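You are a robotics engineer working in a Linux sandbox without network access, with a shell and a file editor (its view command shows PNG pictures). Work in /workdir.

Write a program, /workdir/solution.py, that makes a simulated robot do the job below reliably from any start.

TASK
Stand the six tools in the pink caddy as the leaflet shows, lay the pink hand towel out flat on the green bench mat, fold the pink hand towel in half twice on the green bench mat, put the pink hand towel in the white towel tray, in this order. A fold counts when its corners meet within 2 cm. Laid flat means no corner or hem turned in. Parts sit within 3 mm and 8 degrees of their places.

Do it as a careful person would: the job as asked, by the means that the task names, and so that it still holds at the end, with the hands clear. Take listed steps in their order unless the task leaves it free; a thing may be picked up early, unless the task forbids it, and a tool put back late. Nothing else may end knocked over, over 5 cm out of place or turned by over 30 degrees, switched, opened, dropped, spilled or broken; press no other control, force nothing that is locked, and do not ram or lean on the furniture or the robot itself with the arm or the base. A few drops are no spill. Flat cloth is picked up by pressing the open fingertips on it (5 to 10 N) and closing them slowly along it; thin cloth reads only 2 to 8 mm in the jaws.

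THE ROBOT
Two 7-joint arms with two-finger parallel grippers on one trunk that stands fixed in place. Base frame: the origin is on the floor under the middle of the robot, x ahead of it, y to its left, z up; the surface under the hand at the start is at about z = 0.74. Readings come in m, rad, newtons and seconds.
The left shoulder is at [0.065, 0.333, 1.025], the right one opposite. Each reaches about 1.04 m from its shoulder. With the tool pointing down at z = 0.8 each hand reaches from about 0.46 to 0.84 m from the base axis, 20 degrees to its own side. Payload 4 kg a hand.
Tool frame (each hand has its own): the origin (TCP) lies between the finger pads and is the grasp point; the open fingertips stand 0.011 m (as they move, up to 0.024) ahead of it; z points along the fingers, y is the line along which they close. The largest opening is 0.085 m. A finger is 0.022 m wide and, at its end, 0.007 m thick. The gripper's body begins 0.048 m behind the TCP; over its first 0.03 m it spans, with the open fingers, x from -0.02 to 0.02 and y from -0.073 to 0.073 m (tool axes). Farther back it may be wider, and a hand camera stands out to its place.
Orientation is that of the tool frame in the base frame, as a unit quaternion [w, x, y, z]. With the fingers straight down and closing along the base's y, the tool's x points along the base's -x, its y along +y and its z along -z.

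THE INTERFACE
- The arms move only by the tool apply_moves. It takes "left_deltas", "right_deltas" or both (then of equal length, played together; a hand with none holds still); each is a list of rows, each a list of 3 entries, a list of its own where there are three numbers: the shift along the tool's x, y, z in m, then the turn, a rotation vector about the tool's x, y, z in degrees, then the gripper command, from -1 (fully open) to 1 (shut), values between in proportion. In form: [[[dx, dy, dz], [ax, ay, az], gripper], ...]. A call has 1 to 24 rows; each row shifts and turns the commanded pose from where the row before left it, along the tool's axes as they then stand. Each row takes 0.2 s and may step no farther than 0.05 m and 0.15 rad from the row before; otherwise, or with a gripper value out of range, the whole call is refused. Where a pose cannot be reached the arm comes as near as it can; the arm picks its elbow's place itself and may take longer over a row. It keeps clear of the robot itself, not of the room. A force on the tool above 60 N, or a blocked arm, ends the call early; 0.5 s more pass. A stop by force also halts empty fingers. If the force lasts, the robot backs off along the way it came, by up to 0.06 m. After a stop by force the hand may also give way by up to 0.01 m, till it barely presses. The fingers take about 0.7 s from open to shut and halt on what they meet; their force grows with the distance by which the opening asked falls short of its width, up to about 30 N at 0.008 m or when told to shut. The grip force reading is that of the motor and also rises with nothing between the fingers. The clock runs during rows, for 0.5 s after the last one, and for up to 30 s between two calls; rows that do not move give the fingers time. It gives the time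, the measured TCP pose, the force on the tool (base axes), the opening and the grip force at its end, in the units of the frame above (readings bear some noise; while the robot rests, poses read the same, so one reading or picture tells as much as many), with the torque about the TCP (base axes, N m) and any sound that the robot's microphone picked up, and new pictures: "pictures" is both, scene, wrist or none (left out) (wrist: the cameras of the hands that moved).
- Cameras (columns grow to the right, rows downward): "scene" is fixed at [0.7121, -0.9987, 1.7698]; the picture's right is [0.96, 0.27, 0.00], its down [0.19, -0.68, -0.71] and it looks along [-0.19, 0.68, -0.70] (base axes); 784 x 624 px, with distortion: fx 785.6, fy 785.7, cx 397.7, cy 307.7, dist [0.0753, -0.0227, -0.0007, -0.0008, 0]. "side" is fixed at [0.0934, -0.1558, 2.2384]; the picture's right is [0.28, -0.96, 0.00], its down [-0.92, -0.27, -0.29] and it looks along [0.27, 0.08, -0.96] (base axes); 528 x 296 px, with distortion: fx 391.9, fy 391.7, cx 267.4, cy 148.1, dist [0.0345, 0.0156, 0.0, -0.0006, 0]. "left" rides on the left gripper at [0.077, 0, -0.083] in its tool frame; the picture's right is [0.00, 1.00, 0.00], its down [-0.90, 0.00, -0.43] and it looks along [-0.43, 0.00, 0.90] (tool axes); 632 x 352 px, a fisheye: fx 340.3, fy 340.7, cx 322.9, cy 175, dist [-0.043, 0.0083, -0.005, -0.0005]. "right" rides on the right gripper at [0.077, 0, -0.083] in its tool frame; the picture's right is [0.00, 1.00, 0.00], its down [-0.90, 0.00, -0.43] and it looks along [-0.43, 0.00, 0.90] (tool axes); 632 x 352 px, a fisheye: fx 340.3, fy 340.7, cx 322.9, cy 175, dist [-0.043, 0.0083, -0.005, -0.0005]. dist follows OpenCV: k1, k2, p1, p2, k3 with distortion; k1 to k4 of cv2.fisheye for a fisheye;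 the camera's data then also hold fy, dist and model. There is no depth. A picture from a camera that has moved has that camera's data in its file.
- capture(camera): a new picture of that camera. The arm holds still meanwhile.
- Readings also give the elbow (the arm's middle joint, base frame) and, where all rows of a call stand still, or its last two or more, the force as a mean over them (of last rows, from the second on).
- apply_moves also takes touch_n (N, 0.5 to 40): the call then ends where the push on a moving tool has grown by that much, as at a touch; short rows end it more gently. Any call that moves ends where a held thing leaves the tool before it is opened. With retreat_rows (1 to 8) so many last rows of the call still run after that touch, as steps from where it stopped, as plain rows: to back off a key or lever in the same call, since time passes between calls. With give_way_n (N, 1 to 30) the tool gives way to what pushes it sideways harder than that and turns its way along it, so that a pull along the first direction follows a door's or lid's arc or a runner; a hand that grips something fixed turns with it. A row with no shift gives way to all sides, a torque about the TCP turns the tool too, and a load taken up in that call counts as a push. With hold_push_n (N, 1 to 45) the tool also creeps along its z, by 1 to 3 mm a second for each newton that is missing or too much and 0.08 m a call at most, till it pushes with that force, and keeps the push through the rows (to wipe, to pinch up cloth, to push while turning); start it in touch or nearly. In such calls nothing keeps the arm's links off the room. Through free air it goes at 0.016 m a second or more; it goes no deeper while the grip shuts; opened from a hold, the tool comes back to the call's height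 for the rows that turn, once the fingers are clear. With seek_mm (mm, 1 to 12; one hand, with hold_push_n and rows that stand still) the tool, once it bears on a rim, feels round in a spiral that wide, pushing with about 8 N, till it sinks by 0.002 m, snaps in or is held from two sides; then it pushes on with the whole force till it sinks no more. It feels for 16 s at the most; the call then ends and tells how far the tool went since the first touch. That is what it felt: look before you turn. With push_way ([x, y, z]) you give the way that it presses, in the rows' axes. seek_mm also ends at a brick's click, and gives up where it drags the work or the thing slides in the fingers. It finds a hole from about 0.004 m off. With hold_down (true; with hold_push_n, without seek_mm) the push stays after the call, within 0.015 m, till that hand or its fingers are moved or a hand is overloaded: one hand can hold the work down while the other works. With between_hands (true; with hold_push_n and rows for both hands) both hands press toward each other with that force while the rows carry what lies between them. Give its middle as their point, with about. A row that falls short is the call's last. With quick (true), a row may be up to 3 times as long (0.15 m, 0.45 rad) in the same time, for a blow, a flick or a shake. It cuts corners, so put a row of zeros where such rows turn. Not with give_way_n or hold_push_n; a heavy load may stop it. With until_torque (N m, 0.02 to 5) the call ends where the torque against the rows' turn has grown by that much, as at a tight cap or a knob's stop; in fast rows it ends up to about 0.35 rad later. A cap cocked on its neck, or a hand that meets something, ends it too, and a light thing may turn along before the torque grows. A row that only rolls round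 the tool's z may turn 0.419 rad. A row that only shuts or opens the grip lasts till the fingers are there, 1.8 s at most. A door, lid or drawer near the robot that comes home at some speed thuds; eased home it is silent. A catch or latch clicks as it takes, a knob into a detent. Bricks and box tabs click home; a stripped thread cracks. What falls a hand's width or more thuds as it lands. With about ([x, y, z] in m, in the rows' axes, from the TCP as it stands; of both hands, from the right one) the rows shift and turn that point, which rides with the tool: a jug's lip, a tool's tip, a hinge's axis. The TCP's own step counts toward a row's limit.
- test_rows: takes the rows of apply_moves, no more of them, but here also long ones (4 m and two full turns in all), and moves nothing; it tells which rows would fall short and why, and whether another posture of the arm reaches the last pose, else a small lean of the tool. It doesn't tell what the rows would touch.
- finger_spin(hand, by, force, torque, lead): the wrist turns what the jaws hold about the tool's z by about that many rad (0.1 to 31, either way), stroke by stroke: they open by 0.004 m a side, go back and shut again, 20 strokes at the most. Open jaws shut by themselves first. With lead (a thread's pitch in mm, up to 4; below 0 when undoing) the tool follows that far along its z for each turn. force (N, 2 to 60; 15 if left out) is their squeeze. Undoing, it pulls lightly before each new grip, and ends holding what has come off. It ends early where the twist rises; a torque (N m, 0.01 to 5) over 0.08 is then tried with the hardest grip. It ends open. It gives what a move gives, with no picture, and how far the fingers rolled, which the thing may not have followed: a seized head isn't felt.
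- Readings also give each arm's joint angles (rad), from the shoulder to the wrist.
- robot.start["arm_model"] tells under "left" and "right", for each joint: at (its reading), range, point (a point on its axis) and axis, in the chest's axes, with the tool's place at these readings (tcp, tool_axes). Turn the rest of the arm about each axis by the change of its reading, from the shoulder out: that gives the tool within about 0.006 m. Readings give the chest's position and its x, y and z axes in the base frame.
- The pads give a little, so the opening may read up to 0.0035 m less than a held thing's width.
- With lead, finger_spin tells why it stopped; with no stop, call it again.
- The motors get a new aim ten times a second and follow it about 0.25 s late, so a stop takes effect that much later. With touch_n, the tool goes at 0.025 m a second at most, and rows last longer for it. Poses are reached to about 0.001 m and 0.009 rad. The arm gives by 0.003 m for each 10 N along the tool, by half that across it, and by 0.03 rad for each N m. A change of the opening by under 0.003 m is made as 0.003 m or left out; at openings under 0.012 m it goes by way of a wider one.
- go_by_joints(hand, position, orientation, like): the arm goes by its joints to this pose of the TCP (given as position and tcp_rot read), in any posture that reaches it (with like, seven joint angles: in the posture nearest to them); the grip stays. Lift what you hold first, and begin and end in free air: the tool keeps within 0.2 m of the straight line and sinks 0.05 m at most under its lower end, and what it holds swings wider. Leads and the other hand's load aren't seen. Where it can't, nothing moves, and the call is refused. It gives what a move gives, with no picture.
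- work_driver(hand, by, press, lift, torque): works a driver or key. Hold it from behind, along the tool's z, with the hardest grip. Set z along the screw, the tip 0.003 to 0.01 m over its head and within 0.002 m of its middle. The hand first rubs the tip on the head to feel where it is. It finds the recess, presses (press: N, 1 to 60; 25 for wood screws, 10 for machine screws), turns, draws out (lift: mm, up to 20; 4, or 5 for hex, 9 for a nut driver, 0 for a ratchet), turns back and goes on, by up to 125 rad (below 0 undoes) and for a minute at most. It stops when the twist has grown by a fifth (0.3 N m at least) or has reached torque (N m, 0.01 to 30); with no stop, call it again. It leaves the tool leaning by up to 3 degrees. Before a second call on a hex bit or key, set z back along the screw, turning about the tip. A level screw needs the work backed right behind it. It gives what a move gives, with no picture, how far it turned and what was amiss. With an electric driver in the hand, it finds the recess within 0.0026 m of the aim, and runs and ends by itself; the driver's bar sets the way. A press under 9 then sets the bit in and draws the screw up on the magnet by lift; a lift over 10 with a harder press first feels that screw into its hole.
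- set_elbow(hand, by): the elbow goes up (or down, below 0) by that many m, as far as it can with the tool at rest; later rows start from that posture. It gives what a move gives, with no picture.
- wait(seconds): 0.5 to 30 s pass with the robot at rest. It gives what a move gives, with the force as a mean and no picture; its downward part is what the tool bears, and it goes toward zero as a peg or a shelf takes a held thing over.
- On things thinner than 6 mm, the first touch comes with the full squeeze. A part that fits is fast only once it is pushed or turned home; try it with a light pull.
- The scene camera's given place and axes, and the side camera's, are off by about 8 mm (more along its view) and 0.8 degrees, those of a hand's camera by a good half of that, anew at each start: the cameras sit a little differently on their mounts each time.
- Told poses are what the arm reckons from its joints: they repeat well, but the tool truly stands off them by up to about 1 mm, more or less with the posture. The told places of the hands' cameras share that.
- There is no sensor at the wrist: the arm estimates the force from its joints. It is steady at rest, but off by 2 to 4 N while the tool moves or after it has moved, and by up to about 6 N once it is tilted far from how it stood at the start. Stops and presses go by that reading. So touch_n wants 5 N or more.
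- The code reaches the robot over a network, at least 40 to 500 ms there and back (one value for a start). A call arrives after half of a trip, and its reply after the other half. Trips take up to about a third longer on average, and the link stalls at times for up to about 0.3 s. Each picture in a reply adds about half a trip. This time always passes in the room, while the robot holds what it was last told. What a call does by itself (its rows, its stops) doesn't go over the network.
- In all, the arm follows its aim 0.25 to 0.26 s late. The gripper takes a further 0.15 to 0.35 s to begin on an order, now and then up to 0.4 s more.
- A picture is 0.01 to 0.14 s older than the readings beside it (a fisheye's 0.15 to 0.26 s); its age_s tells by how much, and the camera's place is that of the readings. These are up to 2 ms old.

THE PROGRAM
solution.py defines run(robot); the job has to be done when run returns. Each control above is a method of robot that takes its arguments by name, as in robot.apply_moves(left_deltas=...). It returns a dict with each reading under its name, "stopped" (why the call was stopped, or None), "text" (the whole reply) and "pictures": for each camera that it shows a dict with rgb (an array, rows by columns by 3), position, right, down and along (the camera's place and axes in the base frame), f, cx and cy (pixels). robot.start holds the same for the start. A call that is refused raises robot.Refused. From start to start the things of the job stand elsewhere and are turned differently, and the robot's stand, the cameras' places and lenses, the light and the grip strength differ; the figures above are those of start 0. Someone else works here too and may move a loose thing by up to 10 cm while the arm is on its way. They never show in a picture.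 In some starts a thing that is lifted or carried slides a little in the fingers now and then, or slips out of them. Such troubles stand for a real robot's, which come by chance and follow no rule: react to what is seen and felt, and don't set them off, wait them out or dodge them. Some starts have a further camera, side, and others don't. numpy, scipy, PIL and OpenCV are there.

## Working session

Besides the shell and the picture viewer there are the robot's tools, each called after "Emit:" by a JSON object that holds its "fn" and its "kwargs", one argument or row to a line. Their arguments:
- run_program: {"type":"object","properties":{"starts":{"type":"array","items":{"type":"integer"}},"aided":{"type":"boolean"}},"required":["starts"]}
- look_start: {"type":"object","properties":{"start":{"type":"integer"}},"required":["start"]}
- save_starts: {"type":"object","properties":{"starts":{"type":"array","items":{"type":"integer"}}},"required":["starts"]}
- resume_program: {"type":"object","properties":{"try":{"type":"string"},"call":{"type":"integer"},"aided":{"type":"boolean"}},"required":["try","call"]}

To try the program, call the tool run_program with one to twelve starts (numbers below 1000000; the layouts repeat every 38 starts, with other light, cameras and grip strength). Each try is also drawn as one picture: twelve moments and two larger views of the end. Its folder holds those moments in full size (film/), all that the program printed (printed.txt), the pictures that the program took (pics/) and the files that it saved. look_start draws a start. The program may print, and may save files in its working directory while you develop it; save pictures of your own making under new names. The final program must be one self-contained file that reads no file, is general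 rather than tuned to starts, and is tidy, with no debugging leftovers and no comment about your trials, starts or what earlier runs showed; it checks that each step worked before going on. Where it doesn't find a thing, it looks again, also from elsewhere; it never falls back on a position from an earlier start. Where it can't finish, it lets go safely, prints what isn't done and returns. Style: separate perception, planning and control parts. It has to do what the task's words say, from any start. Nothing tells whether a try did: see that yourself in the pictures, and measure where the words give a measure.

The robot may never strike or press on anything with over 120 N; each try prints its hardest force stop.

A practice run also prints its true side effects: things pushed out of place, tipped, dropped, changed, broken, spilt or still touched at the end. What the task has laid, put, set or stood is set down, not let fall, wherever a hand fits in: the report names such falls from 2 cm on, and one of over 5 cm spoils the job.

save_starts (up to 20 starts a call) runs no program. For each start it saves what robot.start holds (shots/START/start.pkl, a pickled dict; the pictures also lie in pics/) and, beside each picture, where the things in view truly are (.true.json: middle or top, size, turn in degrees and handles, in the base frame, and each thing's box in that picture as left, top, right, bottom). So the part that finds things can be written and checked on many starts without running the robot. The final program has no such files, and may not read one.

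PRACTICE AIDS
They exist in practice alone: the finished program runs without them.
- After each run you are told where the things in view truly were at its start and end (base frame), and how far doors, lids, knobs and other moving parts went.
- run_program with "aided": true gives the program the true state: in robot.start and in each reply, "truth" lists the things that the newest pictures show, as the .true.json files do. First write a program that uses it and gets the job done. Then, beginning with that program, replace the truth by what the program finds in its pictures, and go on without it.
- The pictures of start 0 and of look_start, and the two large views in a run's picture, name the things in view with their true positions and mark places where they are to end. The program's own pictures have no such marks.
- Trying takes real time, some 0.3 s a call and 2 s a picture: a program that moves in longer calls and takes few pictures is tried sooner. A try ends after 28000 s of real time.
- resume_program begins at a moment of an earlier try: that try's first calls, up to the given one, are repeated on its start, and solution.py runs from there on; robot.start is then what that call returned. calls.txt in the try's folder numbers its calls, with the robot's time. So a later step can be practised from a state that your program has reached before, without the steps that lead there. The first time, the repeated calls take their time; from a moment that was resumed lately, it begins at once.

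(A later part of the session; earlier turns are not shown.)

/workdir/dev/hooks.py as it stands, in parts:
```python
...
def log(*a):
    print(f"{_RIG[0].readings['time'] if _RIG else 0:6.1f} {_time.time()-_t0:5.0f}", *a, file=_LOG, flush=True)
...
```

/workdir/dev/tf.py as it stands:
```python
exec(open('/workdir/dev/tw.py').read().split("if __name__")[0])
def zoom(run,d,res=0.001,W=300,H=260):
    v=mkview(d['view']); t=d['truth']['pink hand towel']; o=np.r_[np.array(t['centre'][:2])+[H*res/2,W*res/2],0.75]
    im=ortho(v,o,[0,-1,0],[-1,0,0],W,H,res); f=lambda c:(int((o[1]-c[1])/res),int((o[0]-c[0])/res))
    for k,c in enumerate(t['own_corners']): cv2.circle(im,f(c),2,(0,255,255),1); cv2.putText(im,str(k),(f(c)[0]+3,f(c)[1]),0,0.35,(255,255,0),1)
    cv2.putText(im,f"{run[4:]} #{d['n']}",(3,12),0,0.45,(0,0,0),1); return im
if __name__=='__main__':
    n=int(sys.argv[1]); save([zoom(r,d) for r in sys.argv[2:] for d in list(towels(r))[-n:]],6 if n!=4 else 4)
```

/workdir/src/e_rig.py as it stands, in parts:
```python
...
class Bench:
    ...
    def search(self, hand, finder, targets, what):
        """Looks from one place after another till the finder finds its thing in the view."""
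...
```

```bash
cd /workdir; python dev/st.py '043_*'
```

```text
1 0.47 |w3 g4/8 0.91 |w183 g4/4 1.0 |F1 w2 g4/4 0.54 L-9,+27 R+28,+31 |F2 w95 g7 0.27 +28,+3 +12,+7 +18,+38 =42 ^36 |L4 w-111 g16 0.26 -5,+8 +16,+11 +5,-22 =35 ^44
4 0.4 |w0 g4/8 0.92 |w180 g4/4 1.0 |F1 w0 g5/4 0.54 L-2,+23 R+34,+26 |F2 w95 g7 0.28 +22,-1 +22,+4 +18,+36 =40 ^39 |L4 w-98 g17 0.25 -5,+13 -7,+11 +5,-17 =33 ^47
5 0.38 |w0 g6/4 0.98 |w180 g4/5 1.0 |F1 w-1 g6/5 0.53 L+7,+15 R+33,+19 |F2 w91 g8 0.26 +16,-13 +13,-15 +11,+14 =29 ^42 |L4 w-92 g17 0.24 -5,+12 -1,+17 +0,-15 =32 ^44
7 0.36 |w0 g10/4 0.96 |w180 g5/5 1.0 |F1 w0 g5/6 0.53 L-4,+19 R+19,+19 |F2 w93 g8 0.27 +19,+2 +1,+66 +16,+26 =66 ^41 |L4 w-99 g18 0.24 -5,+4 +0,+11 +10,-8 =22 ^47
8 0.38 |w0 g7/4 0.89 |w180 g6/4 0.92 |w0 g4/4 1.0 |F1 w-180 g5/4 0.52 L+17,-16 R+1,-14 |F2 w88 g8 0.27 +14,+2 +13,+0 +9,-15 =17 ^36 |L4 w-67 g16 0.25 +13,+3 +16,-2 +28,+16 =33 ^52
12 0.34 |w0 g8/4 0.96 |w180 g4/4 1.0 |F1 w-178 g5/5 0.53 L+5,-17 R-4,-13 |F2 w91 g7 0.28 +13,-4 +18,-11 +9,-14 =21 ^33 |L4 w-82 g17 0.25 -5,+1 -2,-1 +7,+7 =14 ^49
13 0.4 |w-3 g4/9 0.84 |w177 g4/4 1.0 |F1 w-2 g4/4 0.53 L-5,+10 R+6,+7 |F2 w89 g6 0.27 +9,+5 +15,+4 +3,+10 =16 ^34 |L4 w-61 g16 0.24 +0,+0 -5,-4 +7,-11 =14 ^47
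20 0.4 |w0 g4/7 0.99 |w180 g4/4 1.0 |F1 w0 g4/4 0.48 L-43,+15 R-32,+20 |F2 w89 g7 0.24 +16,+43 -17,+61 +4,+5 =63 ^49 |L4 w-61 g13 0.22 +11,-57 +46,-62 +33,-23 =77 ^64
22 0.43 |w-3 g5/4 1.0 |F1 w-3 g4/5 0.52 L-10,+20 R+19,+29 |F2 w91 g8 0.26 +21,+3 -9,+71 +25,+29 =75 ^40 |L4 w-116 g16 0.23 -1,-14 +39,-49 +14,-11 =63 ^54
24 0.4 |w0 g4/8 0.64 |w180 g4/14 0.63 |w0 g4/4 1.0 |F1 w179 g5/6 0.56 L+27,+11 R+40,+18
26 0.45 |w3 g4/9 0.92 |w183 g4/4 1.0 |F1 w3 g4/5 0.53 L-8,+11 R+14,+18 |F2 w95 g7 0.28 +13,+3 +17,+10 +8,+20 =22 ^33 |L4 w-117 g16 0.24 -2,+4 -8,-3 +7,-11 =17 ^48
27 0.42 |w0 g5/7 0.91 |w180 g4/4 1.0 |F1 w0 g5/5 0.53 L-3,+20 R+22,+23 |F2 w94 g7 0.27 +19,+1 +19,+7 +20,+28 =34 ^34 |L4 w-105 g18 0.25 -7,+5 -5,+7 +8,-14 =25 ^42
```

```bash
cd /workdir && for s in 4 27 20 13; do echo == $s; grep -B3 -A22 "kind F1" runs/043_start$s/log.txt | grep "TOWEL\|SHEET\|CARRY\|touch\|hold_push\|apply 2[0-9]\|apply 1[6-9]" | cut -c14-270; done
```

```text
== 4
TOWEL look [[341, 202, 745], [341, -75, 744], [698, -77, 743], [697, 199, 748]] sides [277, 357, 276, 356] diag [453, 449] open 1.0 top 0.748
SHEET [[345, 201], [348, -76], [704, -76], [700, 198]] sides [277. 356. 274. 355.] dent 3.2 blunt [1. 3. 5. 3.] area 0.988
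CARRY left [0.3638 0.1792 0.7618] yaw 90 cost 0.0 right [ 0.3661 -0.0541  0.7618] yaw 90 cost 0.0 way -0.20948877581035763 end 0 kind F1
  #63 apply 5 {'touch_n': 10} | l [0.3632, 0.179, 0.7636] e=[0. 0. 0.] [0. 0. 0.] F=[-2.9, -0.4, 1.6] w=0.0504 gf=0.2 | r [0.3665, -0.0534, 0.7657] e=[0. 0. 0.] [0. 0. 0.] F=[-1.1, 1.3, 1.1] w=0.0504 gf=0.5 stopped in row 5 (right hand): the force on the to
  #64 apply 5 {'hold_push_n': 8} | l [0.3635, 0.1792, 0.7628] e=[ 0.3  0.2 -0.8] [ 0.3 -0.  -0.2] F=[-1.8, 0.2, 8.7] w=0.0499 gf=1.1 | r [0.3661, -0.0532, 0.7638] e=[-0.4  0.2 -1.9] [-0.1 -0.1  0. ] F=[-3.2, 1.9, 6.3] w=0.0512 gf=1.7  
  #65 apply 5 {'hold_push_n': 8} | l [0.3656, 0.1785, 0.7678] e=[0. 0. 0.] [0. 0. 0.] F=[0.1, 0.9, 8.7] w=0.0072 gf=20.2 | r [0.3687, -0.0518, 0.7684] e=[0. 0. 0.] [0. 0. 0.] F=[0.1, 2.2, 8.8] w=0.0045 gf=40.2  
TOWEL hang [[365, 202, 750], [357, -69, 742], [672, -84, 743], [682, 193, 747]] sides [271, 315, 277, 317] diag [420, 417] open 0.93 top 0.765
  #67 apply 24  | l [0.632, 0.1892, 0.8011] e=[-0.  -0.9 -0.7] [-0.  -0.   0.3] F=[-1.0, 1.0, 0.4] w=0.0048 gf=40.3 | r [0.6342, -0.0435, 0.8022] e=[-0.2 -0.2  0.4] [ 0.1 -0.4  0.2] F=[-1.6, 1.7, -1.4] w=0.0045 gf=39.7  
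TOWEL laid [[634, 212, 767], [625, -52, 754], [671, -84, 743], [681, 192, 747]] sides [264, 57, 276, 55] diag [299, 250] open 0.5 top 0.782
== 27
TOWEL look [[291, 219, 745], [293, -59, 744], [650, -60, 743], [648, 217, 747]] sides [278, 357, 277, 357] diag [455, 450] open 1.0 top 0.747
SHEET [[293, 217], [297, -60], [653, -60], [649, 217]] sides [277. 356. 277. 357.] dent 2.6 blunt [1. 2. 4. 3.] area 0.993
CARRY left [0.3116 0.1909 0.7636] yaw 91 cost 0.6 right [ 0.315  -0.0381  0.7618] yaw 90 cost 0.0 way 0.03015396024370206 end 0 kind F1
  #61 apply 5 {'touch_n': 10} | l [0.311, 0.1911, 0.7641] e=[-0.6  0.2  2.5] [-0.1  0.1  0.1] F=[0.2, -0.5, 6.5] w=0.0513 gf=1.1 | r [0.3153, -0.0378, 0.7626] e=[0.3 0.3 2.8] [0.1 0.1 0. ] F=[1.1, -2.0, 7.3] w=0.0507 gf=0.9  
  #62 apply 5 {'hold_push_n': 8} | l [0.3107, 0.1911, 0.7639] e=[-0.9  0.2  2.3] [-0.2  0.1  0.1] F=[0.0, 0.6, 8.5] w=0.0513 gf=2.0 | r [0.3153, -0.0378, 0.7626] e=[0.3 0.3 2.8] [0.1 0.1 0. ] F=[1.0, -2.2, 7.9] w=0.0507 gf=0.9  
  #63 apply 5 {'hold_push_n': 8} | l [0.3115, 0.1897, 0.7669] e=[0. 0. 0.] [0. 0. 0.] F=[2.4, -1.9, 7.8] w=0.006 gf=12.3 | r [0.3165, -0.0364, 0.767] e=[0. 0. 0.] [0. 0. 0.] F=[2.0, 0.4, 9.0] w=0.0075 gf=18.8  
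TOWEL hang [[310, 218, 748], [316, -58, 749], [629, -61, 743], [630, 216, 747]] sides [276, 313, 277, 320] diag [424, 417] open 0.94 top 0.767
  #65 apply 24  | l [0.5812, 0.2018, 0.7995] e=[ 0.8 -0.3 -1.8] [ 0.  -0.   0.4] F=[0.5, 0.3, -1.9] w=0.0048 gf=27.8 | r [0.5838, -0.026, 0.7991] e=[ 0.   0.1 -2.8] [-0.1  0.4  0. ] F=[1.0, -0.5, -0.6] w=0.0048 gf=27.5  
TOWEL laid [[580, 230, 766], [586, -46, 766], [624, -65, 743], [628, 213, 747]] sides [276, 48, 278, 54] diag [299, 263] open 0.51 top 0.784
== 20
TOWEL look [[246, 47, 744], [247, -227, 743], [601, -233, 743], [602, 43, 747]] sides [274, 354, 276, 356] diag [452, 446] open 1.0 top 0.748
SHEET [[251, 47], [251, -227], [610, -229], [607, 47]] sides [274. 359. 276. 356.] dent 3.9 blunt [2. 1. 5. 4.] area 0.989
CARRY left [0.2696 0.029  0.7636] yaw -91 cost 0.6 right [ 0.27   -0.1965  0.7645] yaw -92 cost 1.2 way -0.1805401197028543 end 0 kind F1
  #63 apply 5 {'touch_n': 10} | l [0.269, 0.0286, 0.7668] e=[0. 0. 0.] [0. 0. 0.] F=[1.5, -0.3, 4.0] w=0.0503 gf=0.1 | r [0.2696, -0.1966, 0.7677] e=[0. 0. 0.] [0. 0. 0.] F=[1.8, 1.1, 3.1] w=0.05 gf=0.5 stopped in row 5 (right hand): the force on the tool c
  #64 apply 5 {'hold_push_n': 8} | l [0.2691, 0.0284, 0.7661] e=[ 0.1 -0.2 -0.7] [ 0.2 -0.  -0. ] F=[-1.1, -0.6, 8.1] w=0.0511 gf=1.9 | r [0.2693, -0.1976, 0.767] e=[-0.3 -1.  -0.7] [ 0.1  0.  -0.1] F=[1.2, 3.9, 7.0] w=0.0507 gf=2.4  
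  #65 apply 5 {'hold_push_n': 8} | l [0.2704, 0.028, 0.7695] e=[ 1.4 -0.6  2.7] [-0.  -0.2 -0.2] F=[1.7, -0.4, 7.6] w=0.0044 gf=19.1 | r [0.2707, -0.1959, 0.7705] e=[1.1 0.7 2.8] [-0.3 -0.2  0.4] F=[3.8, 0.2, 9.4] w=0.0044 gf=30.6  
TOWEL hang [[263, 43, 742], [254, -219, 743], [576, -232, 743], [575, 44, 747]] sides [262, 322, 276, 312] diag [417, 415] open 0.94 top 0.764
  #67 apply 24  | l [0.5394, 0.0412, 0.8007] e=[ 0.8  0.4 -0.7] [ 0.   0.1 -0.2] F=[0.4, -0.8, -1.7] w=0.004 gf=30.7 | r [0.5392, -0.1825, 0.7994] e=[ 0.2  1.5 -0.4] [-0.1 -0.2 -0.2] F=[2.0, 0.5, 2.4] w=0.0044 gf=30.9  
TOWEL laid [[531, 52, 754], [528, -203, 752], [573, -233, 743], [576, 43, 747]] sides [255, 55, 276, 46] diag [288, 251] open 0.47 top 0.775
== 13
TOWEL look [[401, 82, 744], [390, -195, 743], [731, -214, 743], [758, 63, 747]] sides [277, 342, 278, 358] diag [443, 449] open 1.0 top 0.78
SHEET [[391, -196], [743, -206], [762, 62], [402, 80]] sides [352. 269. 360. 276.] dent 7.7 blunt [3. 7. 4. 2.] area 0.975
CARRY left [0.4201 0.057  0.7618] yaw 88 cost 0.0 right [ 0.4104 -0.1744  0.7618] yaw 88 cost 0.0 way -2.198975001695621 end 0 kind F1
  #61 apply 5 {'touch_n': 10} | l [0.4203, 0.057, 0.7631] e=[0.2 0.  3.3] [ 0.1  0.2 -0.2] F=[-2.4, 1.5, 6.4] w=0.0504 gf=0.7 | r [0.4106, -0.1744, 0.7625] e=[ 0.2 -0.   2.7] [-0.1 -0.1 -0. ] F=[-0.1, -0.3, 6.0] w=0.0499 gf=1.0  
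  #62 apply 5 {'hold_push_n': 8} | l [0.4205, 0.057, 0.763] e=[0.4 0.  3.2] [-0.   0.2 -0.2] F=[-2.7, 1.7, 8.8] w=0.0504 gf=1.0 | r [0.4106, -0.1744, 0.7624] e=[ 0.2 -0.   2.6] [-0.1 -0.1 -0. ] F=[0.1, -0.6, 7.8] w=0.0499 gf=1.1  
  #63 apply 5 {'hold_push_n': 8} | l [0.4225, 0.056, 0.7674] e=[0. 0. 0.] [0. 0. 0.] F=[0.8, 0.5, 8.5] w=0.0048 gf=42.3 | r [0.4119, -0.1732, 0.7664] e=[0. 0. 0.] [0. 0. 0.] F=[1.7, 0.5, 8.0] w=0.0044 gf=42.6  
TOWEL hang [[420, 80, 749], [410, -194, 752], [712, -208, 743], [740, 69, 747]] sides [274, 302, 278, 320] diag [410, 422] open 0.92 top 0.781
  #65 apply 24  | l [0.5149, 0.0621, 0.8596] e=[-0.2 -0.8 -1.2] [0.1 0.1 0.6] F=[-2.1, -0.3, 0.4] w=0.0044 gf=43.2 | r [0.505, -0.1693, 0.8598] e=[-0.4 -0.9 -1. ] [-0.2 -0.2  0.1] F=[-0.1, -0.3, -0.1] w=0.0044 gf=42.9  
TOWEL laid [[568, 85, 767], [557, -187, 772], [601, -190, 766], [618, 75, 747]] sides [272, 45, 266, 55] diag [277, 270] open 0.52 top 0.787
```

```bash
cd /workdir && for s in 4 27 20 ; do echo == $s; grep -A22 "kind F1" runs/043_start$s/log.txt | grep -A9 "TOWEL laid" | cut -c14-270 | grep -v go_by; done; python dev/tf.py 3 043_start{4,27,20,1,24,7}
```

```text
== 4
TOWEL laid [[634, 212, 767], [625, -52, 754], [671, -84, 743], [681, 192, 747]] sides [264, 57, 276, 55] diag [299, 250] open 0.5 top 0.782
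  #69 apply 4  | l [0.6346, 0.1893, 0.7895] e=[-0.9 -0.9 -0.5] [-0.  -0.   0.3] F=[-2.1, 1.0, 0.5] w=0.0296 gf=0.1 | r [0.6378, -0.0431, 0.7902] e=[0.  0.  0.2] [ 0.2 -0.3 -0. ] F=[-0.6, 1.7, -2.5] w=0.0301 gf=0.1  
  #70 apply 6  | l [0.6798, 0.1892, 0.7837] e=[-0.7 -0.9 -1.3] [-0.2  0.   0.3] F=[-1.7, 0.6, 0.9] w=0.0296 gf=0.0 | r [0.6822, -0.044, 0.7848] e=[-0.6 -0.7 -0.2] [-0.  -0.3 -0. ] F=[-0.8, -0.4, -2.4] w=0.0301 gf=0.0  
  #71 apply 3  | l [0.6949, 0.1882, 0.7997] e=[-0.6 -1.8 -0.3] [-0.  -0.   0.3] F=[-1.7, 0.3, -1.2] w=0.0296 gf=0.0 | r [0.6979, -0.0435, 0.8009] e=[ 0.1 -0.2  0.9] [ 0.1 -0.4 -0. ] F=[-0.7, 1.2, -1.4] w=0.0301 gf=0.0  
  #72 apply 4  | l [0.6953, 0.1889, 0.8595] e=[-0.2 -1.1 -0.5] [-0.  -0.   0.3] F=[-1.0, -0.5, -2.6] w=0.0296 gf=0.0 | r [0.6974, -0.0437, 0.8608] e=[-0.4 -0.4  0.8] [ 0.2 -0.4 -0. ] F=[-2.3, 1.4, -1.9] w=0.0301 gf=0.1  
  #73 apply 6  | l [0.6954, 0.2688, 0.9308] e=[-0.1 -1.2 -0.2] [-0.  -0.   0.3] F=[-2.1, -0.1, 0.0] w=0.0296 gf=0.1 | r [0.6909, -0.1273, 0.9314] e=[-0.4 -1.   0.4] [ 0.2 -0.4 -0. ] F=[-1.8, 0.1, -2.1] w=0.0301 gf=0.0  
  #75 apply 1  | l [0.6953, 0.2688, 0.9305] e=[-0.2 -1.2 -0.5] [-0.  -0.   0.3] F=[-1.8, -0.8, -1.3] w=0.0851 gf=0.1  
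  #77 capture left
== 27
TOWEL laid [[580, 230, 766], [586, -46, 766], [624, -65, 743], [628, 213, 747]] sides [276, 48, 278, 54] diag [299, 263] open 0.51 top 0.784
  #67 apply 4  | l [0.5837, 0.2021, 0.788] e=[-0.1 -0.1 -1.5] [ 0.  -0.   0.2] F=[1.1, -1.3, -1.1] w=0.0297 gf=0.1 | r [0.5869, -0.0264, 0.7875] e=[-0.3 -0.4 -2.5] [-0.2  0.1  0. ] F=[0.4, -1.6, -1.0] w=0.0297 gf=0.1  
  #68 apply 6  | l [0.6292, 0.2015, 0.7827] e=[ 0.4 -0.8 -1.8] [-0.1  0.1  0.2] F=[0.3, -0.5, 0.3] w=0.0297 gf=0.0 | r [0.6325, -0.0269, 0.7817] e=[ 0.3 -0.9 -3.3] [-0.2  0.1  0. ] F=[0.1, -1.2, -0.3] w=0.0297 gf=0.1  
  #69 apply 3  | l [0.6435, 0.2008, 0.7982] e=[-0.3 -1.5 -1.3] [-0.1  0.1  0.2] F=[0.5, -1.1, -2.5] w=0.0297 gf=0.1 | r [0.6474, -0.0261, 0.797] e=[ 0.2 -0.2 -3. ] [-0.2  0.1  0. ] F=[0.3, -0.5, -0.8] w=0.0297 gf=0.0  
  #70 apply 4  | l [0.644, 0.202, 0.8577] e=[ 0.2 -0.3 -1.8] [-0.   0.1  0.4] F=[0.5, -0.6, -2.0] w=0.0297 gf=0.2 | r [0.6474, -0.0262, 0.8571] e=[ 0.2 -0.3 -2.9] [-0.2  0.1  0. ] F=[0.3, -0.8, -2.2] w=0.0297 gf=0.1  
  #71 apply 6  | l [0.6448, 0.2819, 0.9303] e=[ 1.  -0.4 -0.7] [0.  0.2 0.3] F=[1.9, -0.1, -0.1] w=0.0297 gf=0.1 | r [0.6475, -0.1059, 0.9294] e=[ 0.3  0.  -1.6] [-0.2 -0.   0. ] F=[-0.8, -0.1, -2.0] w=0.0297 gf=0.1  
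  #73 apply 1  | l [0.6448, 0.2816, 0.9298] e=[ 1.  -0.7 -1.2] [ 0.  -0.   0.2] F=[0.4, 0.1, -0.7] w=0.0849 gf=0.0  
  #75 capture left
== 20
TOWEL laid [[531, 52, 754], [528, -203, 752], [573, -233, 743], [576, 43, 747]] sides [255, 55, 276, 46] diag [288, 251] open 0.47 top 0.775
  #69 apply 4  | l [0.5424, 0.0415, 0.7885] e=[ 0.4  0.6 -1. ] [ 0.1  0.1 -0.1] F=[-0.7, 0.7, 0.5] w=0.0304 gf=0.1 | r [0.5429, -0.1822, 0.7875] e=[ 0.5  1.7 -0.4] [-0.1 -0.2 -0.2] F=[3.6, -0.1, 1.4] w=0.0296 gf=0.0  
  #70 apply 6  | l [0.5878, 0.0415, 0.7838] e=[ 0.8  0.7 -0.7] [ 0.2  0.1 -0.1] F=[1.4, 1.4, 0.8] w=0.0304 gf=0.1 | r [0.5879, -0.1837, 0.7823] e=[ 0.5  0.3 -0.6] [ 0.  -0.3 -0.2] F=[1.5, 0.1, 0.9] w=0.0296 gf=0.1  
  #71 apply 3  | l [0.6033, 0.0419, 0.7985] e=[ 1.3  1.2 -1. ] [ 0.1  0.1 -0.1] F=[0.2, 0.4, -0.1] w=0.0304 gf=0.0 | r [0.6032, -0.183, 0.7979] e=[ 0.8  1.1 -0. ] [-0.1 -0.2 -0.2] F=[0.7, 0.8, -1.2] w=0.0296 gf=0.1  
  #72 apply 4  | l [0.6029, 0.0421, 0.8583] e=[ 0.9  1.4 -1.2] [ 0.1  0.1 -0.1] F=[0.8, 0.8, -2.3] w=0.0304 gf=0.1 | r [0.6024, -0.1823, 0.8576] e=[ 0.   1.8 -0.3] [-0.1 -0.2 -0.2] F=[1.7, 0.9, 1.2] w=0.0296 gf=0.2  
  #73 apply 6  | l [0.6024, 0.1209, 0.9309] e=[ 0.4  0.2 -0.1] [ 0.1 -0.  -0.1] F=[-0.5, -0.2, 1.2] w=0.0304 gf=0.1 | r [0.6032, -0.2624, 0.9318] e=[0.8 1.7 0.8] [-0.2 -0.1 -0.2] F=[2.0, 0.5, -1.0] w=0.0296 gf=0.0  
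  #75 apply 1  | l [0.6026, 0.1216, 0.9298] e=[ 0.6  0.9 -1.2] [ 0.1  0.1 -0.1] F=[-0.2, -0.3, 1.2] w=0.0847 gf=0.0  
  #77 capture left
```

View /workdir/view/v.png

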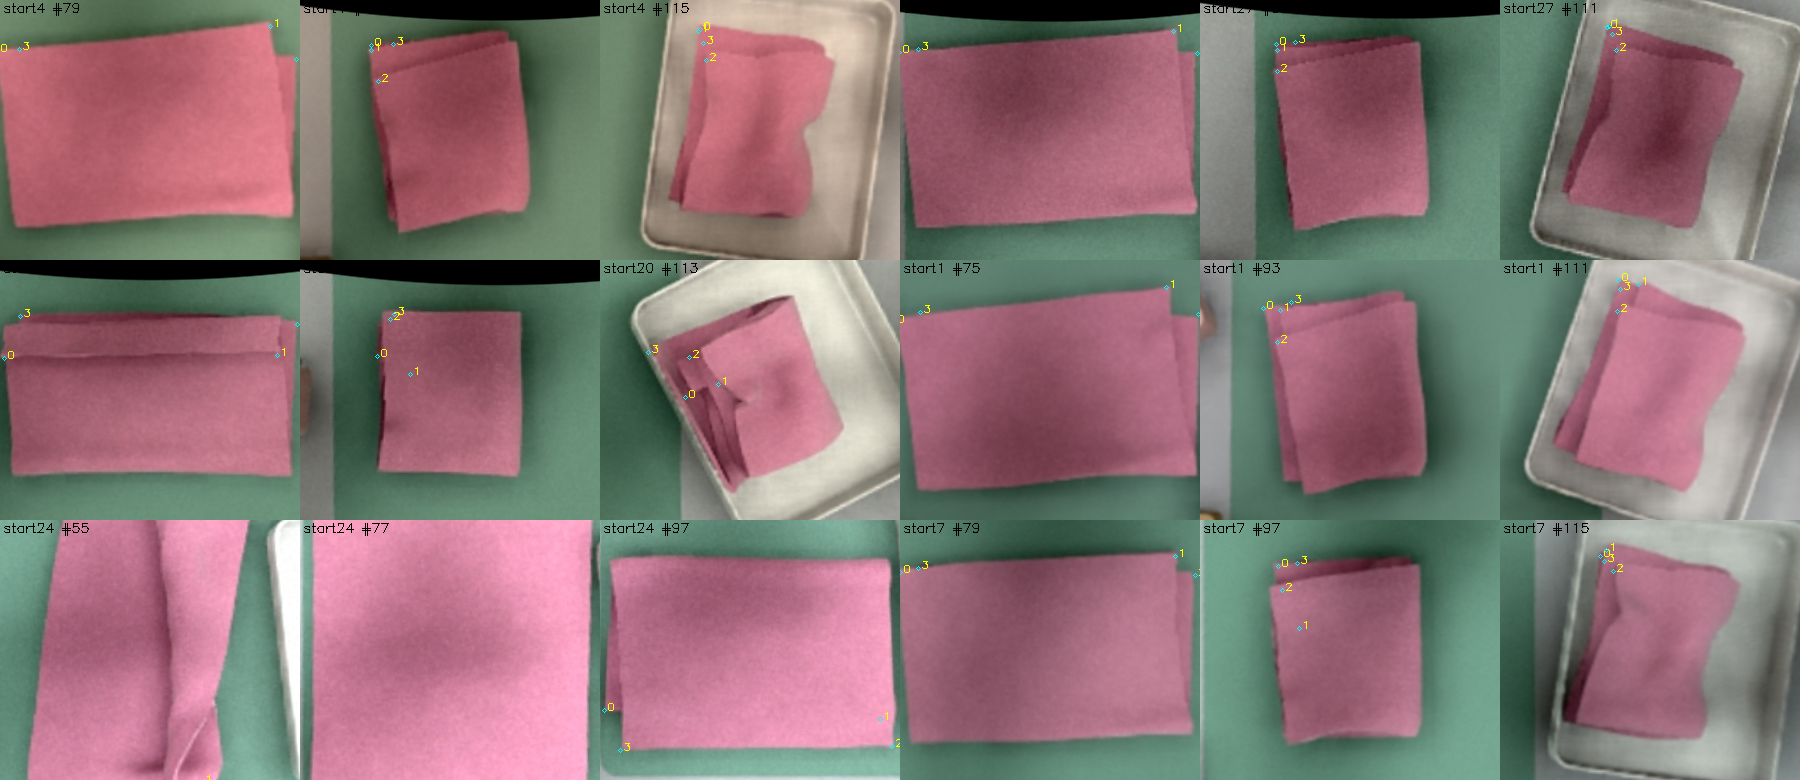

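```bash
cd /workdir && cat > dev/t16.py <<'P'
import sys,re,glob,ast,numpy as np
for f in sorted(sum([glob.glob(f'/workdir/runs/{p}/log.txt') for p in sys.argv[1:]],[])):
    L=open(f).read().split('\n'); cal=[l.split('calibrate')[1] for l in L if ' calibrate' in l]
    for a,b in zip(L,L[1:]):
        if 'TOWEL look' in a and 'open 1.0' in a and 'SHEET' in b:
            T=np.array(ast.literal_eval(re.search(r'\[\[.*?\]\]',a).group()),float)[:,:2]; S=np.array(ast.literal_eval(re.search(r'\[\[.*?\]\]',b).group()),float)
            d=np.array([S[np.linalg.norm(S-t,axis=1).argmin()]-t for t in T]); near=T[:,0]<T[:,0].mean()
            print(f.split('/')[-2], 'near',d[near].mean(0),'far',d[~near].mean(0), cal[-1][:90])
P
python dev/t16.py '043_*' '022_*'; sed -n 1,110p src/e_tools.py; cat src/c_fit.py | sed -n 95,151p
```

```text
022_start0 near [3.  2.5] far [2. 2.]  [  1.4  -4.2   2.9   4.2  -2.5  -2.1   4.4  -3.    0.3  -2.  -16.3  -3.3] 947 / 1073
022_start21 near [3.5 2.5] far [ 5.  -0.5]  [ 3.   2.5 -3.8  3.2  0.1 -1.  -1.  -3.5  0.8  1.7 -0.3 -4.9] 1012 / 1106
022_start3 near [-2.5  2. ] far [-3.5 -0.5]  [ 4.6  2.9  0.5  1.7  2.4  4.3 -3.  -6.7 -3.5 20.4  4.2 -8.6] 983 / 1108
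022_start40 near [ 0. -1.] far [0. 3.]  [  1.5   1.2 -10.4   8.6  -3.8   0.4   3.2   1.2   1.    4.9  -1.8   4.2] 1010 / 1105
022_start43 near [ 3. -4.] far [ 5.5 -4. ]  [ -2.9   5.1  -0.8  -4.   -4.2   1.3  -7.6   4.   -2.7   4.3 -13.3   0.4] 942 / 1089
022_start48 near [3. 1.] far [4.  0.5]  [-0.1  3.4 -5.   4.1  4.8  2.9 -2.  -1.7 -1.3  0.8 -6.3  0.9] 1004 / 1083
022_start56 near [ 2.  -0.5] far [ 3. -4.]  [-4.4  3.5 -6.6 -5.4 -4.9 -2.2 -4.6  6.1 13.9 -7.2  0.  -5.2] 901 / 1100
022_start8 near [ 3.5 -4. ] far [ 5.  -2.5]  [-2.5  5.1 -0.1 -0.6 -4.1 -1.1 -6.2  4.  -0.2 -2.3 -2.   5. ] 978 / 1099
022_start88 near [ 0.5 -1. ] far [-0.5  2. ]  [ -1.3   1.6  -5.2   2.6   6.5 -11.2   1.1  -1.6  14.4   1.7  -5.8  11.8] 983 / 1086
022_start90 near [ 2.  -0.5] far [ 2.  -1.5]  [ 1.8 -4.2  4.2 -5.3 -2.1 -0.3  0.2 -2.3  0.4  3.3  2.8  0.9] 925 / 1086
022_start96 near [ 3.5 -1.5] far [4. 4.]  [ 2.4  4.2 -2.1 -2.4 -0.9 -0.3 -5.6 -2.9 -0.2  0.2 -6.   4.7] 1024 / 1094
022_start99 near [4. 3.] far [4.5 2. ]  [ -0.6   1.2   4.1   0.7 -13.3  -6.   -2.7   3.4   2.2   6.1  -0.4  -1.3] 567 / 860
043_start1 near [1. 1.] far [ 1.5 -1.5]  [ 5.1 -5.6  8.4 -0.1 -5.7 -6.3  3.5 -4.   4.6 -3.8 -1.1 -7.5] 977 / 1089
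043_start12 near [ 1.5 -0.5] far [1.5 1. ]  [ 2.1  1.2  3.3 -5.3  0.2 -5.3 -3.7 -2.1  6.8 -4.2 -6.   6.9] 965 / 1066
043_start13 near [ 1.  -1.5] far [8.  3.5]  [ 3.6  2.7 -1.9  2.8  0.9  2.5 -2.6 -4.4 -1.   6.  -6.3  5.1] 1041 / 1129
043_start20 near [4.5 0. ] far [7. 4.]  [-0.   1.6 -5.6  3.2  3.6  1.6 -0.1 -1.9  0.7 -2.8 -7.   1.8] 999 / 1103
043_start22 near [0. 3.] far [0. 6.]  [-2.1  1.9 -2.3  1.   3.3  3.5 -1.7 -0.  -3.7  5.8 -4.2 -2.2] 1033 / 1127
043_start24 near [-1.  -0.5] far [-0.5 -3.5]  [-1.6 -1.  -4.7  5.1  0.8  0.9  3.6  0.9 -0.5 -0.8 -9.6 -2.7] 1008 / 1086
043_start26 near [1.5 0. ] far [1.5 1. ]  [ 5.   2.2  3.2  2.1 -3.6 -1.5 -4.  -2.1  2.9  4.7 -0.6  7.1] 925 / 1058
043_start27 near [ 3.  -1.5] far [2. 0.]  [ 2.9 -1.7 -2.7  3.3 -1.6 -4.9  3.4 -2.2  5.3  1.4 -8.   3.1] 996 / 1105
043_start4 near [ 5.5 -1. ] far [4.5 0. ]  [  1.   -3.1  -5.4  -5.1  -0.3  -3.5   1.9  -0.4   3.2   1.8 -11.6   3.6] 1034 / 1091
043_start5 near [4. 1.] far [ 6.  -1.5]  [ 1.1  3.3 -9.  -2.2 -2.9 -1.4 -2.8  0.7  1.8  3.3 -2.  -4.2] 981 / 1105
043_start7 near [4. 3.] far [4.  2.5]  [  0.7  -0.7   4.6   6.3  -6.1   9.2   1.3  -1.3 -11.7  -1.3   5.7  -1.3] 996 / 1100
043_start8 near [ 0.  -3.5] far [ 2.5 -2. ]  [-2.   6.  -0.3  2.  -6.3 -2.  -6.3  4.3 -0.1 -2.1 -2.   3.6] 966 / 1099


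# ---------------------------------------------------------------- filling the caddy


class CaddyJob:
    """Stands the tools in the caddy, with the left hand."""

    hand = "left"

    def __init__(self, bench):
        self.bench, self.rig, self.things = bench, bench.rig, bench.things
        self.seated, self.grip_width, self.opening, self.picked_at, self.gripped = [], 0.0, 0.0, None, None

    # Finding the things

    def places_to_look(self):
        mat = self.things[MAT].p
        return [(mat + [x, y, 0], yaw) for x, y, yaw in
                [(0, 0.33, 180), (-0.1, 0.33, 90), (0.1, 0.33, 150), (-0.1, 0.1, 180), (0, 0.48, 90), (0.05, -0.1, 180)]]

    def find_holders(self):
        def both(view):
            found = {shape: find_holder(shape, [view], without(self.things, *TOOLS) | {MAT: self.things[MAT]})
                     for shape in missing}
            self.things.update({shape: pose for shape, pose in found.items() if pose is not None})
            missing[:] = [shape for shape, pose in found.items() if pose is None]
            return None if missing else True

        missing = [CADDY, BOARD]
        self.bench.search(self.hand, both, self.places_to_look(), "caddy or the board")
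        self.things.update({tool: socket(tool, CADDY, self.things[CADDY]) for tool in self.seated})

    def calibrate(self):
        """Finds how the hand's camera sits, from views of the caddy from three sides."""
        for height in (0.25, 0.29):
            views = self.bench.look_round(self.hand, self.things[CADDY].p, (180, 100, 20), height)
            error, poses, fit = calibrate(views, self.things, [CADDY, MAT])
            if len(views) > 1 and fit.share > 0.5:
                self.rig.mount_errors[self.hand] = error
                self.things.update(poses)
                return
            self.find_holders()
        raise Setback("the hand's camera could not be set against the caddy")

    def find_tools(self):
        """Finds the board and all tools that are not yet in the caddy."""
        missing = [tool for tool in TOOLS if tool not in self.seated]
        for tool in missing:
            self.things.pop(tool, None)
        middles = [self.things[BOARD].p, self.things[CADDY].p] + [place for place, _ in self.places_to_look()[:4]]
        for k, middle in enumerate(middles):
            views = self.bench.look_round(self.hand, middle, (20, 100, 180)[::1 if k % 2 == 0 else -1], 0.33)
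            if k == 0:
                board = find_holder(BOARD, views, self.things)
                self.things[BOARD] = self.things[BOARD] if board is None else board
            for tool in list(missing):
                pose = find_tool(tool, views, self.things)
                if pose is not None:
                    self.things[tool] = pose
                    missing.remove(tool)
            if not missing:
                return
        raise Setback(f"the {missing[0].name} was not found")

    def still_there(self, shape, view, exact=True):
        """Checks in the view that a thing has not been moved, and refines its place where the view allows."""
        hand = self.rig.pose(self.hand)
        things = self.things | {tool: hand @ held for tool, held in self.bench.held[self.hand].items()}
        pose, fit = track(shape, self.things[shape], [view], things, leeway=(0.002, 0.002, 0.02))
        if fit.expected < 30:
            return True
        if exact and fit.share > 0.4:
            self.things[shape] = pose
        if shape in TOOLS and likeness(shape, self.things[shape].p[None], pose.R[:, 2], [view])[0] > 0.4:
            return True
        return fit.share > (0.25 if exact else 0.08)

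    # Handling one tool

    def pick(self, tool, grip):
        bench, rig, hand = self.bench, self.rig, self.hand
        goal, width, self.opening = grip.on(tool, self.things[tool]), grip.width(tool), grip.opening(tool)
        view = bench.look_at(hand, self.things[tool].to_world(UP * tool.height / 2), wrap(goal.yaw + 180), 0.27)
        loose = [BOARD] + [shape for shape in TOOLS if shape not in self.seated]
        if view is not None and not all(self.still_there(shape, view, shape is tool) for shape in loose):
            raise Setback("something has been moved")
        goal = grip.on(tool, self.things[tool])
        top = self.things[tool].to_world(tool.wireframe)[:, 2].max()
        above = top + 0.012 - lowest({gripper(self.opening): ORIGIN}, goal)
        rig.set_fingers([hand], self.opening, rest=0)
        bench.travel(hand, rig.arms[hand].within_reach(goal.raised(above)))
        if not self.still_there(tool, rig.look(hand)):
            raise Setback(f"the {tool.name} has been moved")
        goal = grip.on(tool, self.things[tool])
        rig.glide({hand: [rig.arms[hand].within_reach(goal.raised(above)), goal]}, step=0.005, touch_n=9)
        if rig.pose(hand).p[2] - goal.p[2] > 0.003:
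            raise Setback(f"the fingers met something above the {tool.name}")
        rig.set_fingers([hand], max(0.0, width - 0.01), rows=5, rest=2)
        if not width - tool.squash < rig.width(hand) < width + 0.0015 or rig.width(hand) < 0.0005:
            rig.set_fingers([hand], self.opening)
            bench.rise(hand)
            raise Setback(f"the {tool.name} is not rightly between the pads")
        self.picked_at = pose = self.things.pop(tool)
        bench.held[hand][tool] = Pose(rig.pose(hand).p, goal.R).inverse() @ pose.shifted(
            goal.R[:, 1] * (goal.R[:, 1] @ (rig.pose(hand).p - goal.p)))
        self.grip_width, self.gripped = rig.width(hand), bench.held[hand][tool]
        rig.glide({hand: [rig.pose(hand).raised(0.03)]}, step=0.012)

    def look_at_load(self, tool, tipped):


def fit_edges(sightings_for, leeway, reaches=(8, 5, 3, 2)):
    """Finds the unknowns (zero give or take leeway) that lay the expected edges on the seen ones."""
    leeway = np.array(leeway, float)
    x = np.zeros(len(leeway))
    for reach in reaches:
        measured = [measure_edges(sighting, reach) for sighting in sightings_for(x * leeway)]
        clarity = np.concatenate([m[3] for m in measured])

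        def misfit(x):
            return np.concatenate([(s.view.project(s.pose.to_world(points), s.camera) * normal).sum(axis=1) - place
                                   for s, (points, normal, place, _) in zip(sightings_for(x * leeway), measured)])

        error = misfit(x)
        J = np.array([(misfit(x + 1e-3 * e) - error) / 1e-3 for e in np.eye(len(x))]).T
        step = np.zeros(len(x))
        for scale in np.geomspace(reach, max(0.5, reach / 5), 6):
            weight = clarity / (1 + ((error + J @ step) / scale) ** 2) ** 2
            step = -np.linalg.solve(J.T @ (J * weight[:, None]) + np.eye(len(x)), J.T @ (weight * error) + x)
        x = x + step
    return Fit(x * leeway, len(error), int(((np.abs(error + J @ step) < 1.2) & (clarity > 0.3)).sum()))


def slid(pose, values):
    """The pose after a shift (x, y) and a turn in the bench's plane."""
    return Pose(pose.p + [values[0], values[1], 0], rot("z", math.degrees(values[2])) @ pose.R)


def without(things, *shapes):
    return {shape: pose for shape, pose in things.items() if shape not in shapes and shape is not MAT}


def track(shape, pose, views, things, reaches=(8, 5, 3, 2), leeway=(0.004, 0.004, 0.1)):
    """Refines the pose of a thing on the bench. Gives the pose and the fit."""
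    others = without(things, shape)
    if isinstance(shape, Tool) and shape.symmetry == ROUND and pose.R[2, 2] > 0.9:
        leeway = (leeway[0], leeway[1], 1e-4)
    fit = fit_edges(lambda x: [Sighting(view, shape, slid(pose, x), others) for view in views], leeway, reaches)
    return slid(pose, fit.values), fit


def calibrate(views, things, loose, reaches=(14, 10, 7, 5, 3, 2, 2)):
    """Finds how a camera sits off its told place, from the edges of caddy and mat.

    The poses of the loose things are found along with it. Gives the error, these poses and the fit.
    """
    def poses(x):
        return {shape: slid(things[shape], x[6 + 3 * k:]) for k, shape in enumerate(loose)}

    def sightings(x):
        placed = {**things, **poses(x)}
        return [Sighting(view, shape, placed[shape], without(things, shape), view.told.nudged(x[:6]))
                for view in views for shape in (CADDY, MAT)]

    fit = fit_edges(sightings, [0.005] * 3 + [0.01] * 3 + [0.01, 0.01, 0.03] * len(loose), reaches)
    return fit.values[:6], poses(fit.values), fit
```

```bash
cd /workdir && cat src/c_cam.py; sed -n 1,95p src/c_fit.py
```

```text
# ======================================================================================
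# Perception
# ======================================================================================


def grey_of(rgb, known=None):
    """The logarithm of the colour that the grey bench top has in a picture.

    With the grey that the same camera showed before, only the brightness is found anew.
    """
    pixels = np.log(cv2.blur(rgb, (5, 5))[::4, ::4].reshape(-1, 3) + 6.0)
    pixels = pixels[pixels.mean(axis=1) > 4.2]
    grey = np.full(3, 5.1) if known is None else known
    for width in (0.25, 0.1, 0.05) if known is None else (0.06,):
        plain = pixels[np.ptp(pixels - grey, axis=1) < width]
        if len(plain) > 600:
            cast = np.median(plain - plain.mean(axis=1, keepdims=True), axis=0) if known is None else grey
            grey = cast - cast.mean() + np.median(plain.mean(axis=1))
    return grey


def ramp(value, low, high, soft):
    return np.clip((value - low) / soft + 0.5, 0, 1) * np.clip((high - value) / soft + 0.5, 0, 1)


def colour_match(tones, colour):
    """How well (0 to 1) the tones, as View.tones gives them, fit a named colour."""
    (hue, saturation, light), (hues, saturations, lights) = tones, COLOURS[colour]
    match = ramp(light, *lights, 0.06) * ramp(saturation, *saturations, 0.03)
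    if hues:
        half = (hues[1] - hues[0]) / 2
        match = match * ramp(wrap(hue - hues[0] - half), -half, half, 3.0)
    return match.astype(np.float32)


def sample(image, pixels):
    """Bilinear lookup at any array of pixel positions; 0 outside the picture."""
    flat = np.asarray(pixels, np.float32).reshape(-1, 2)
    grid = np.resize(flat, (len(flat) // 1024 + 1, 1024, 2))
    values = cv2.remap(image, grid, None, cv2.INTER_LINEAR).reshape((-1,) + image.shape[2:])
    return values[:len(flat)].reshape(np.shape(pixels)[:-1] + image.shape[2:])


class View:
    """One picture with its camera model."""

    def __init__(self, picture, mount_error=None, known_grey=None):
        self.rgb = np.ascontiguousarray(picture["rgb"], np.uint8)
        self.image = cv2.GaussianBlur(self.rgb.astype(np.float32), (0, 0), 0.7)
        self.grey = grey_of(self.rgb, known_grey)
        self.image_tones = self.tones(self.image)
        self.usable = np.ones(self.rgb.shape[:2], np.float32)
        self.matches = {}
        u, _, v = np.linalg.svd(np.array([picture["right"], picture["down"], picture["along"]], float).T)
        self.told = Pose(picture["position"], u @ v)
        self.pose = self.told if mount_error is None else self.told.nudged(mount_error)
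        self.focal = np.array([picture["f"], picture.get("fy", picture["f"])], float)
        self.centre = np.array([picture["cx"], picture["cy"]], float)
        self.dist = np.array(picture.get("dist", np.zeros(5)), float)
        self.fisheye = picture.get("model") == "fisheye"

    def tones(self, colours):
        """Hue (degrees), saturation and lightness, with the camera's colour cast taken out."""
        red, green, blue = np.moveaxis((colours + 6.0) * np.exp(-self.grey).astype(np.float32), -1, 0)
        light = np.maximum(np.maximum(red, green), blue)
        hue = np.degrees(np.arctan2(math.sqrt(3) * (green - blue), 2 * red - green - blue))
        return hue, (light - np.minimum(np.minimum(red, green), blue)) / (light + 0.03), light

    def match(self, colour):
        if colour not in self.matches:
            self.matches[colour] = colour_match(self.image_tones, colour) * self.usable
        return self.matches[colour]

    def blank_out(self, solids, pose, border):
        """Marks what these solids cover, and so many pixels around, as not to be used."""
        for solid in solids:
            hull = cv2.convexHull(np.round(self.project(pose.to_world(solid.corners))).astype(np.int32))
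            cv2.fillConvexPoly(self.usable, hull, 0.0)
            cv2.polylines(self.usable, [hull], True, 0.0, 2 * border)
        self.matches = {}

    def project(self, points, pose=None):
        X, k = (pose or self.pose).to_local(points), self.dist
        if self.fisheye:
            r = np.hypot(X[..., 0], X[..., 1]) + 1e-12
            t = np.minimum(np.arctan2(r, X[..., 2]), 1.5)
            t2 = t * t
            xy = X[..., :2] * (t * (1 + t2 * (k[0] + t2 * (k[1] + t2 * (k[2] + t2 * k[3])))) / r)[..., None]
        else:
            x, y = np.moveaxis(np.clip(X[..., :2] / np.maximum(X[..., 2:], 1e-3), -1.5, 1.5), -1, 0)
            r2 = x * x + y * y
            gain = 1 + r2 * (k[0] + r2 * (k[1] + r2 * k[4]))
            xy = np.stack([x * gain + 2 * k[2] * x * y + k[3] * (r2 + 2 * x * x),
                           y * gain + 2 * k[3] * x * y + k[2] * (r2 + 2 * y * y)], axis=-1)
        return xy * self.focal + self.centre

    def shows(self, colour, points):
        return sample(self.match(colour), self.project(points))

    def covers(self, points):
        return sample(self.usable, self.project(points))


# ---------------------------------------------------------------- fitting models to edges


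@dataclass
class Sighting:
    """One thing in one view: where it is thought to be, and what may stand before it."""
    view: View
    shape: Shape
    pose: Pose
    others: dict = field(default_factory=dict)
    camera: Pose = None


def in_sight(points, eye, things, swell=0.0):
    """Which of the points are hidden by none of the things (shapes with their poses)."""
    shown = np.ones(len(points), bool)
    for shape, pose in things.items():
        shown &= ~shape.hides(pose.to_local(eye), pose.to_local(points), swell)
    return shown


def expected_edges(sighting):
    """The visible edges of a thing: points, directions, colour, a point on their inner side, and kind."""
    shape, pose, camera = sighting.shape, sighting.pose, sighting.camera or sighting.view.pose
    eye = pose.to_local(camera.p)
    edges = []
    lines = [(solid, solid.outline(eye, shape.spacing), "outline") for solid in shape.solids]
    if getattr(shape, "creased", None):
        lines.append((shape.creased, shape.creased.creases(eye, shape.spacing / 2), "crease"))
    for solid, (points, along), kind in lines:
        shown = in_sight(pose.to_world(points), camera.p, sighting.others, 0.0005)
        for other in shape.solids:
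            if other is not solid:
                shown &= ~other.hides(eye, points, -0.0004)
        edges.append((points[shown], along[shown], solid.colour, solid.centre, kind))
    for rim in shape.holes:
        points, along = points_along(rim, np.roll(rim, -1, axis=0), 0.002)
        shown = in_sight(pose.to_world(points), camera.p, sighting.others, 0.0015)
        edges.append((points[shown], along[shown], shape.solids[0].colour, rim.mean(axis=0), "hole"))
    return [edge for edge in edges if len(edge[0])]


def measure_edges(sighting, reach):
    """Seeks each expected edge point across its edge, up to reach pixels away.

    Gives the points in the thing's frame, their normals in the picture, where along these each
    was found, and how clearly (0 to 1).
    """
    view, pose = sighting.view, sighting.pose
    steps = np.arange(-reach - 2.5, reach + 2.51, 0.5)
    found = [(np.zeros((0, 3)), np.zeros((0, 2)), np.zeros(0), np.zeros(0))]
    for points, along, colour, middle, kind in expected_edges(sighting):
        pixels = view.project(pose.to_world(points), sighting.camera)
        tangent = unit(view.project(pose.to_world(points + 1e-4 * along), sighting.camera) - pixels)
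        normal = tangent[:, ::-1] * [1, -1]
        inward = view.project(pose.to_world(points + 0.01 * (middle - points)), sighting.camera) - pixels
        normal *= np.where(((normal * inward).sum(axis=1) > 0) == (kind == "hole"), 1, -1)[:, None]
        keep = np.min([sample(view.usable, pixels + t * normal) for t in (-3, 3)], axis=0) > 0.99
        if not keep.any():
            continue
        points, pixels, tangent, normal = points[keep], pixels[keep], tangent[keep], normal[keep]
        line = pixels[:, None] + steps[:, None] * normal[:, None]
        profile = np.mean([sample(view.image, line + t * tangent[:, None]) for t in (-1, 0, 1)], axis=0)
        change = profile[:, 6:-4] - profile[:, 4:-6]
        level = profile[:, :-10].mean(axis=-1) + profile[:, 10:].mean(axis=-1) + 30
        match = colour_match(view.tones(profile), colour)
        if kind == "hole":
            slope, gate = np.maximum(-change.mean(axis=-1), 0), match[:, :-10]
        elif kind == "crease":
            slope, gate = np.linalg.norm(change, axis=-1), match[:, :-10] * match[:, 10:]
        else:
            slope, gate = np.linalg.norm(change, axis=-1), match[:, :-10] * (1 - match[:, 10:])
        peak = slope >= ndimage.maximum_filter1d(slope, 3, axis=1, mode="constant", cval=np.inf)
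        clarity = np.minimum(slope / level / 0.02, 4.0) * gate * peak
        best = np.argmax(clarity * np.exp(-0.5 * (steps[5:-5] / reach) ** 2), axis=1).clip(1, slope.shape[1] - 2)
        rows = np.arange(len(best))
        before, top, after = (slope[rows, best + k] for k in (-1, 0, 1))
        offset = steps[5:-5][best] + 0.25 * np.clip((after - before) / (2 * top - before - after + 1e-6), -1, 1)
        found.append((points, normal, (pixels * normal).sum(axis=1) + offset, np.minimum(clarity[rows, best], 1.0)))
    return [np.concatenate(column) for column in zip(*found)]


@dataclass
class Fit:
    """The unknowns that were found, and how many edge points were expected and were met."""
    values: np.ndarray
    expected: int
    met: int

    @property
    def share(self):
        return self.met / max(self.expected, 1)
```

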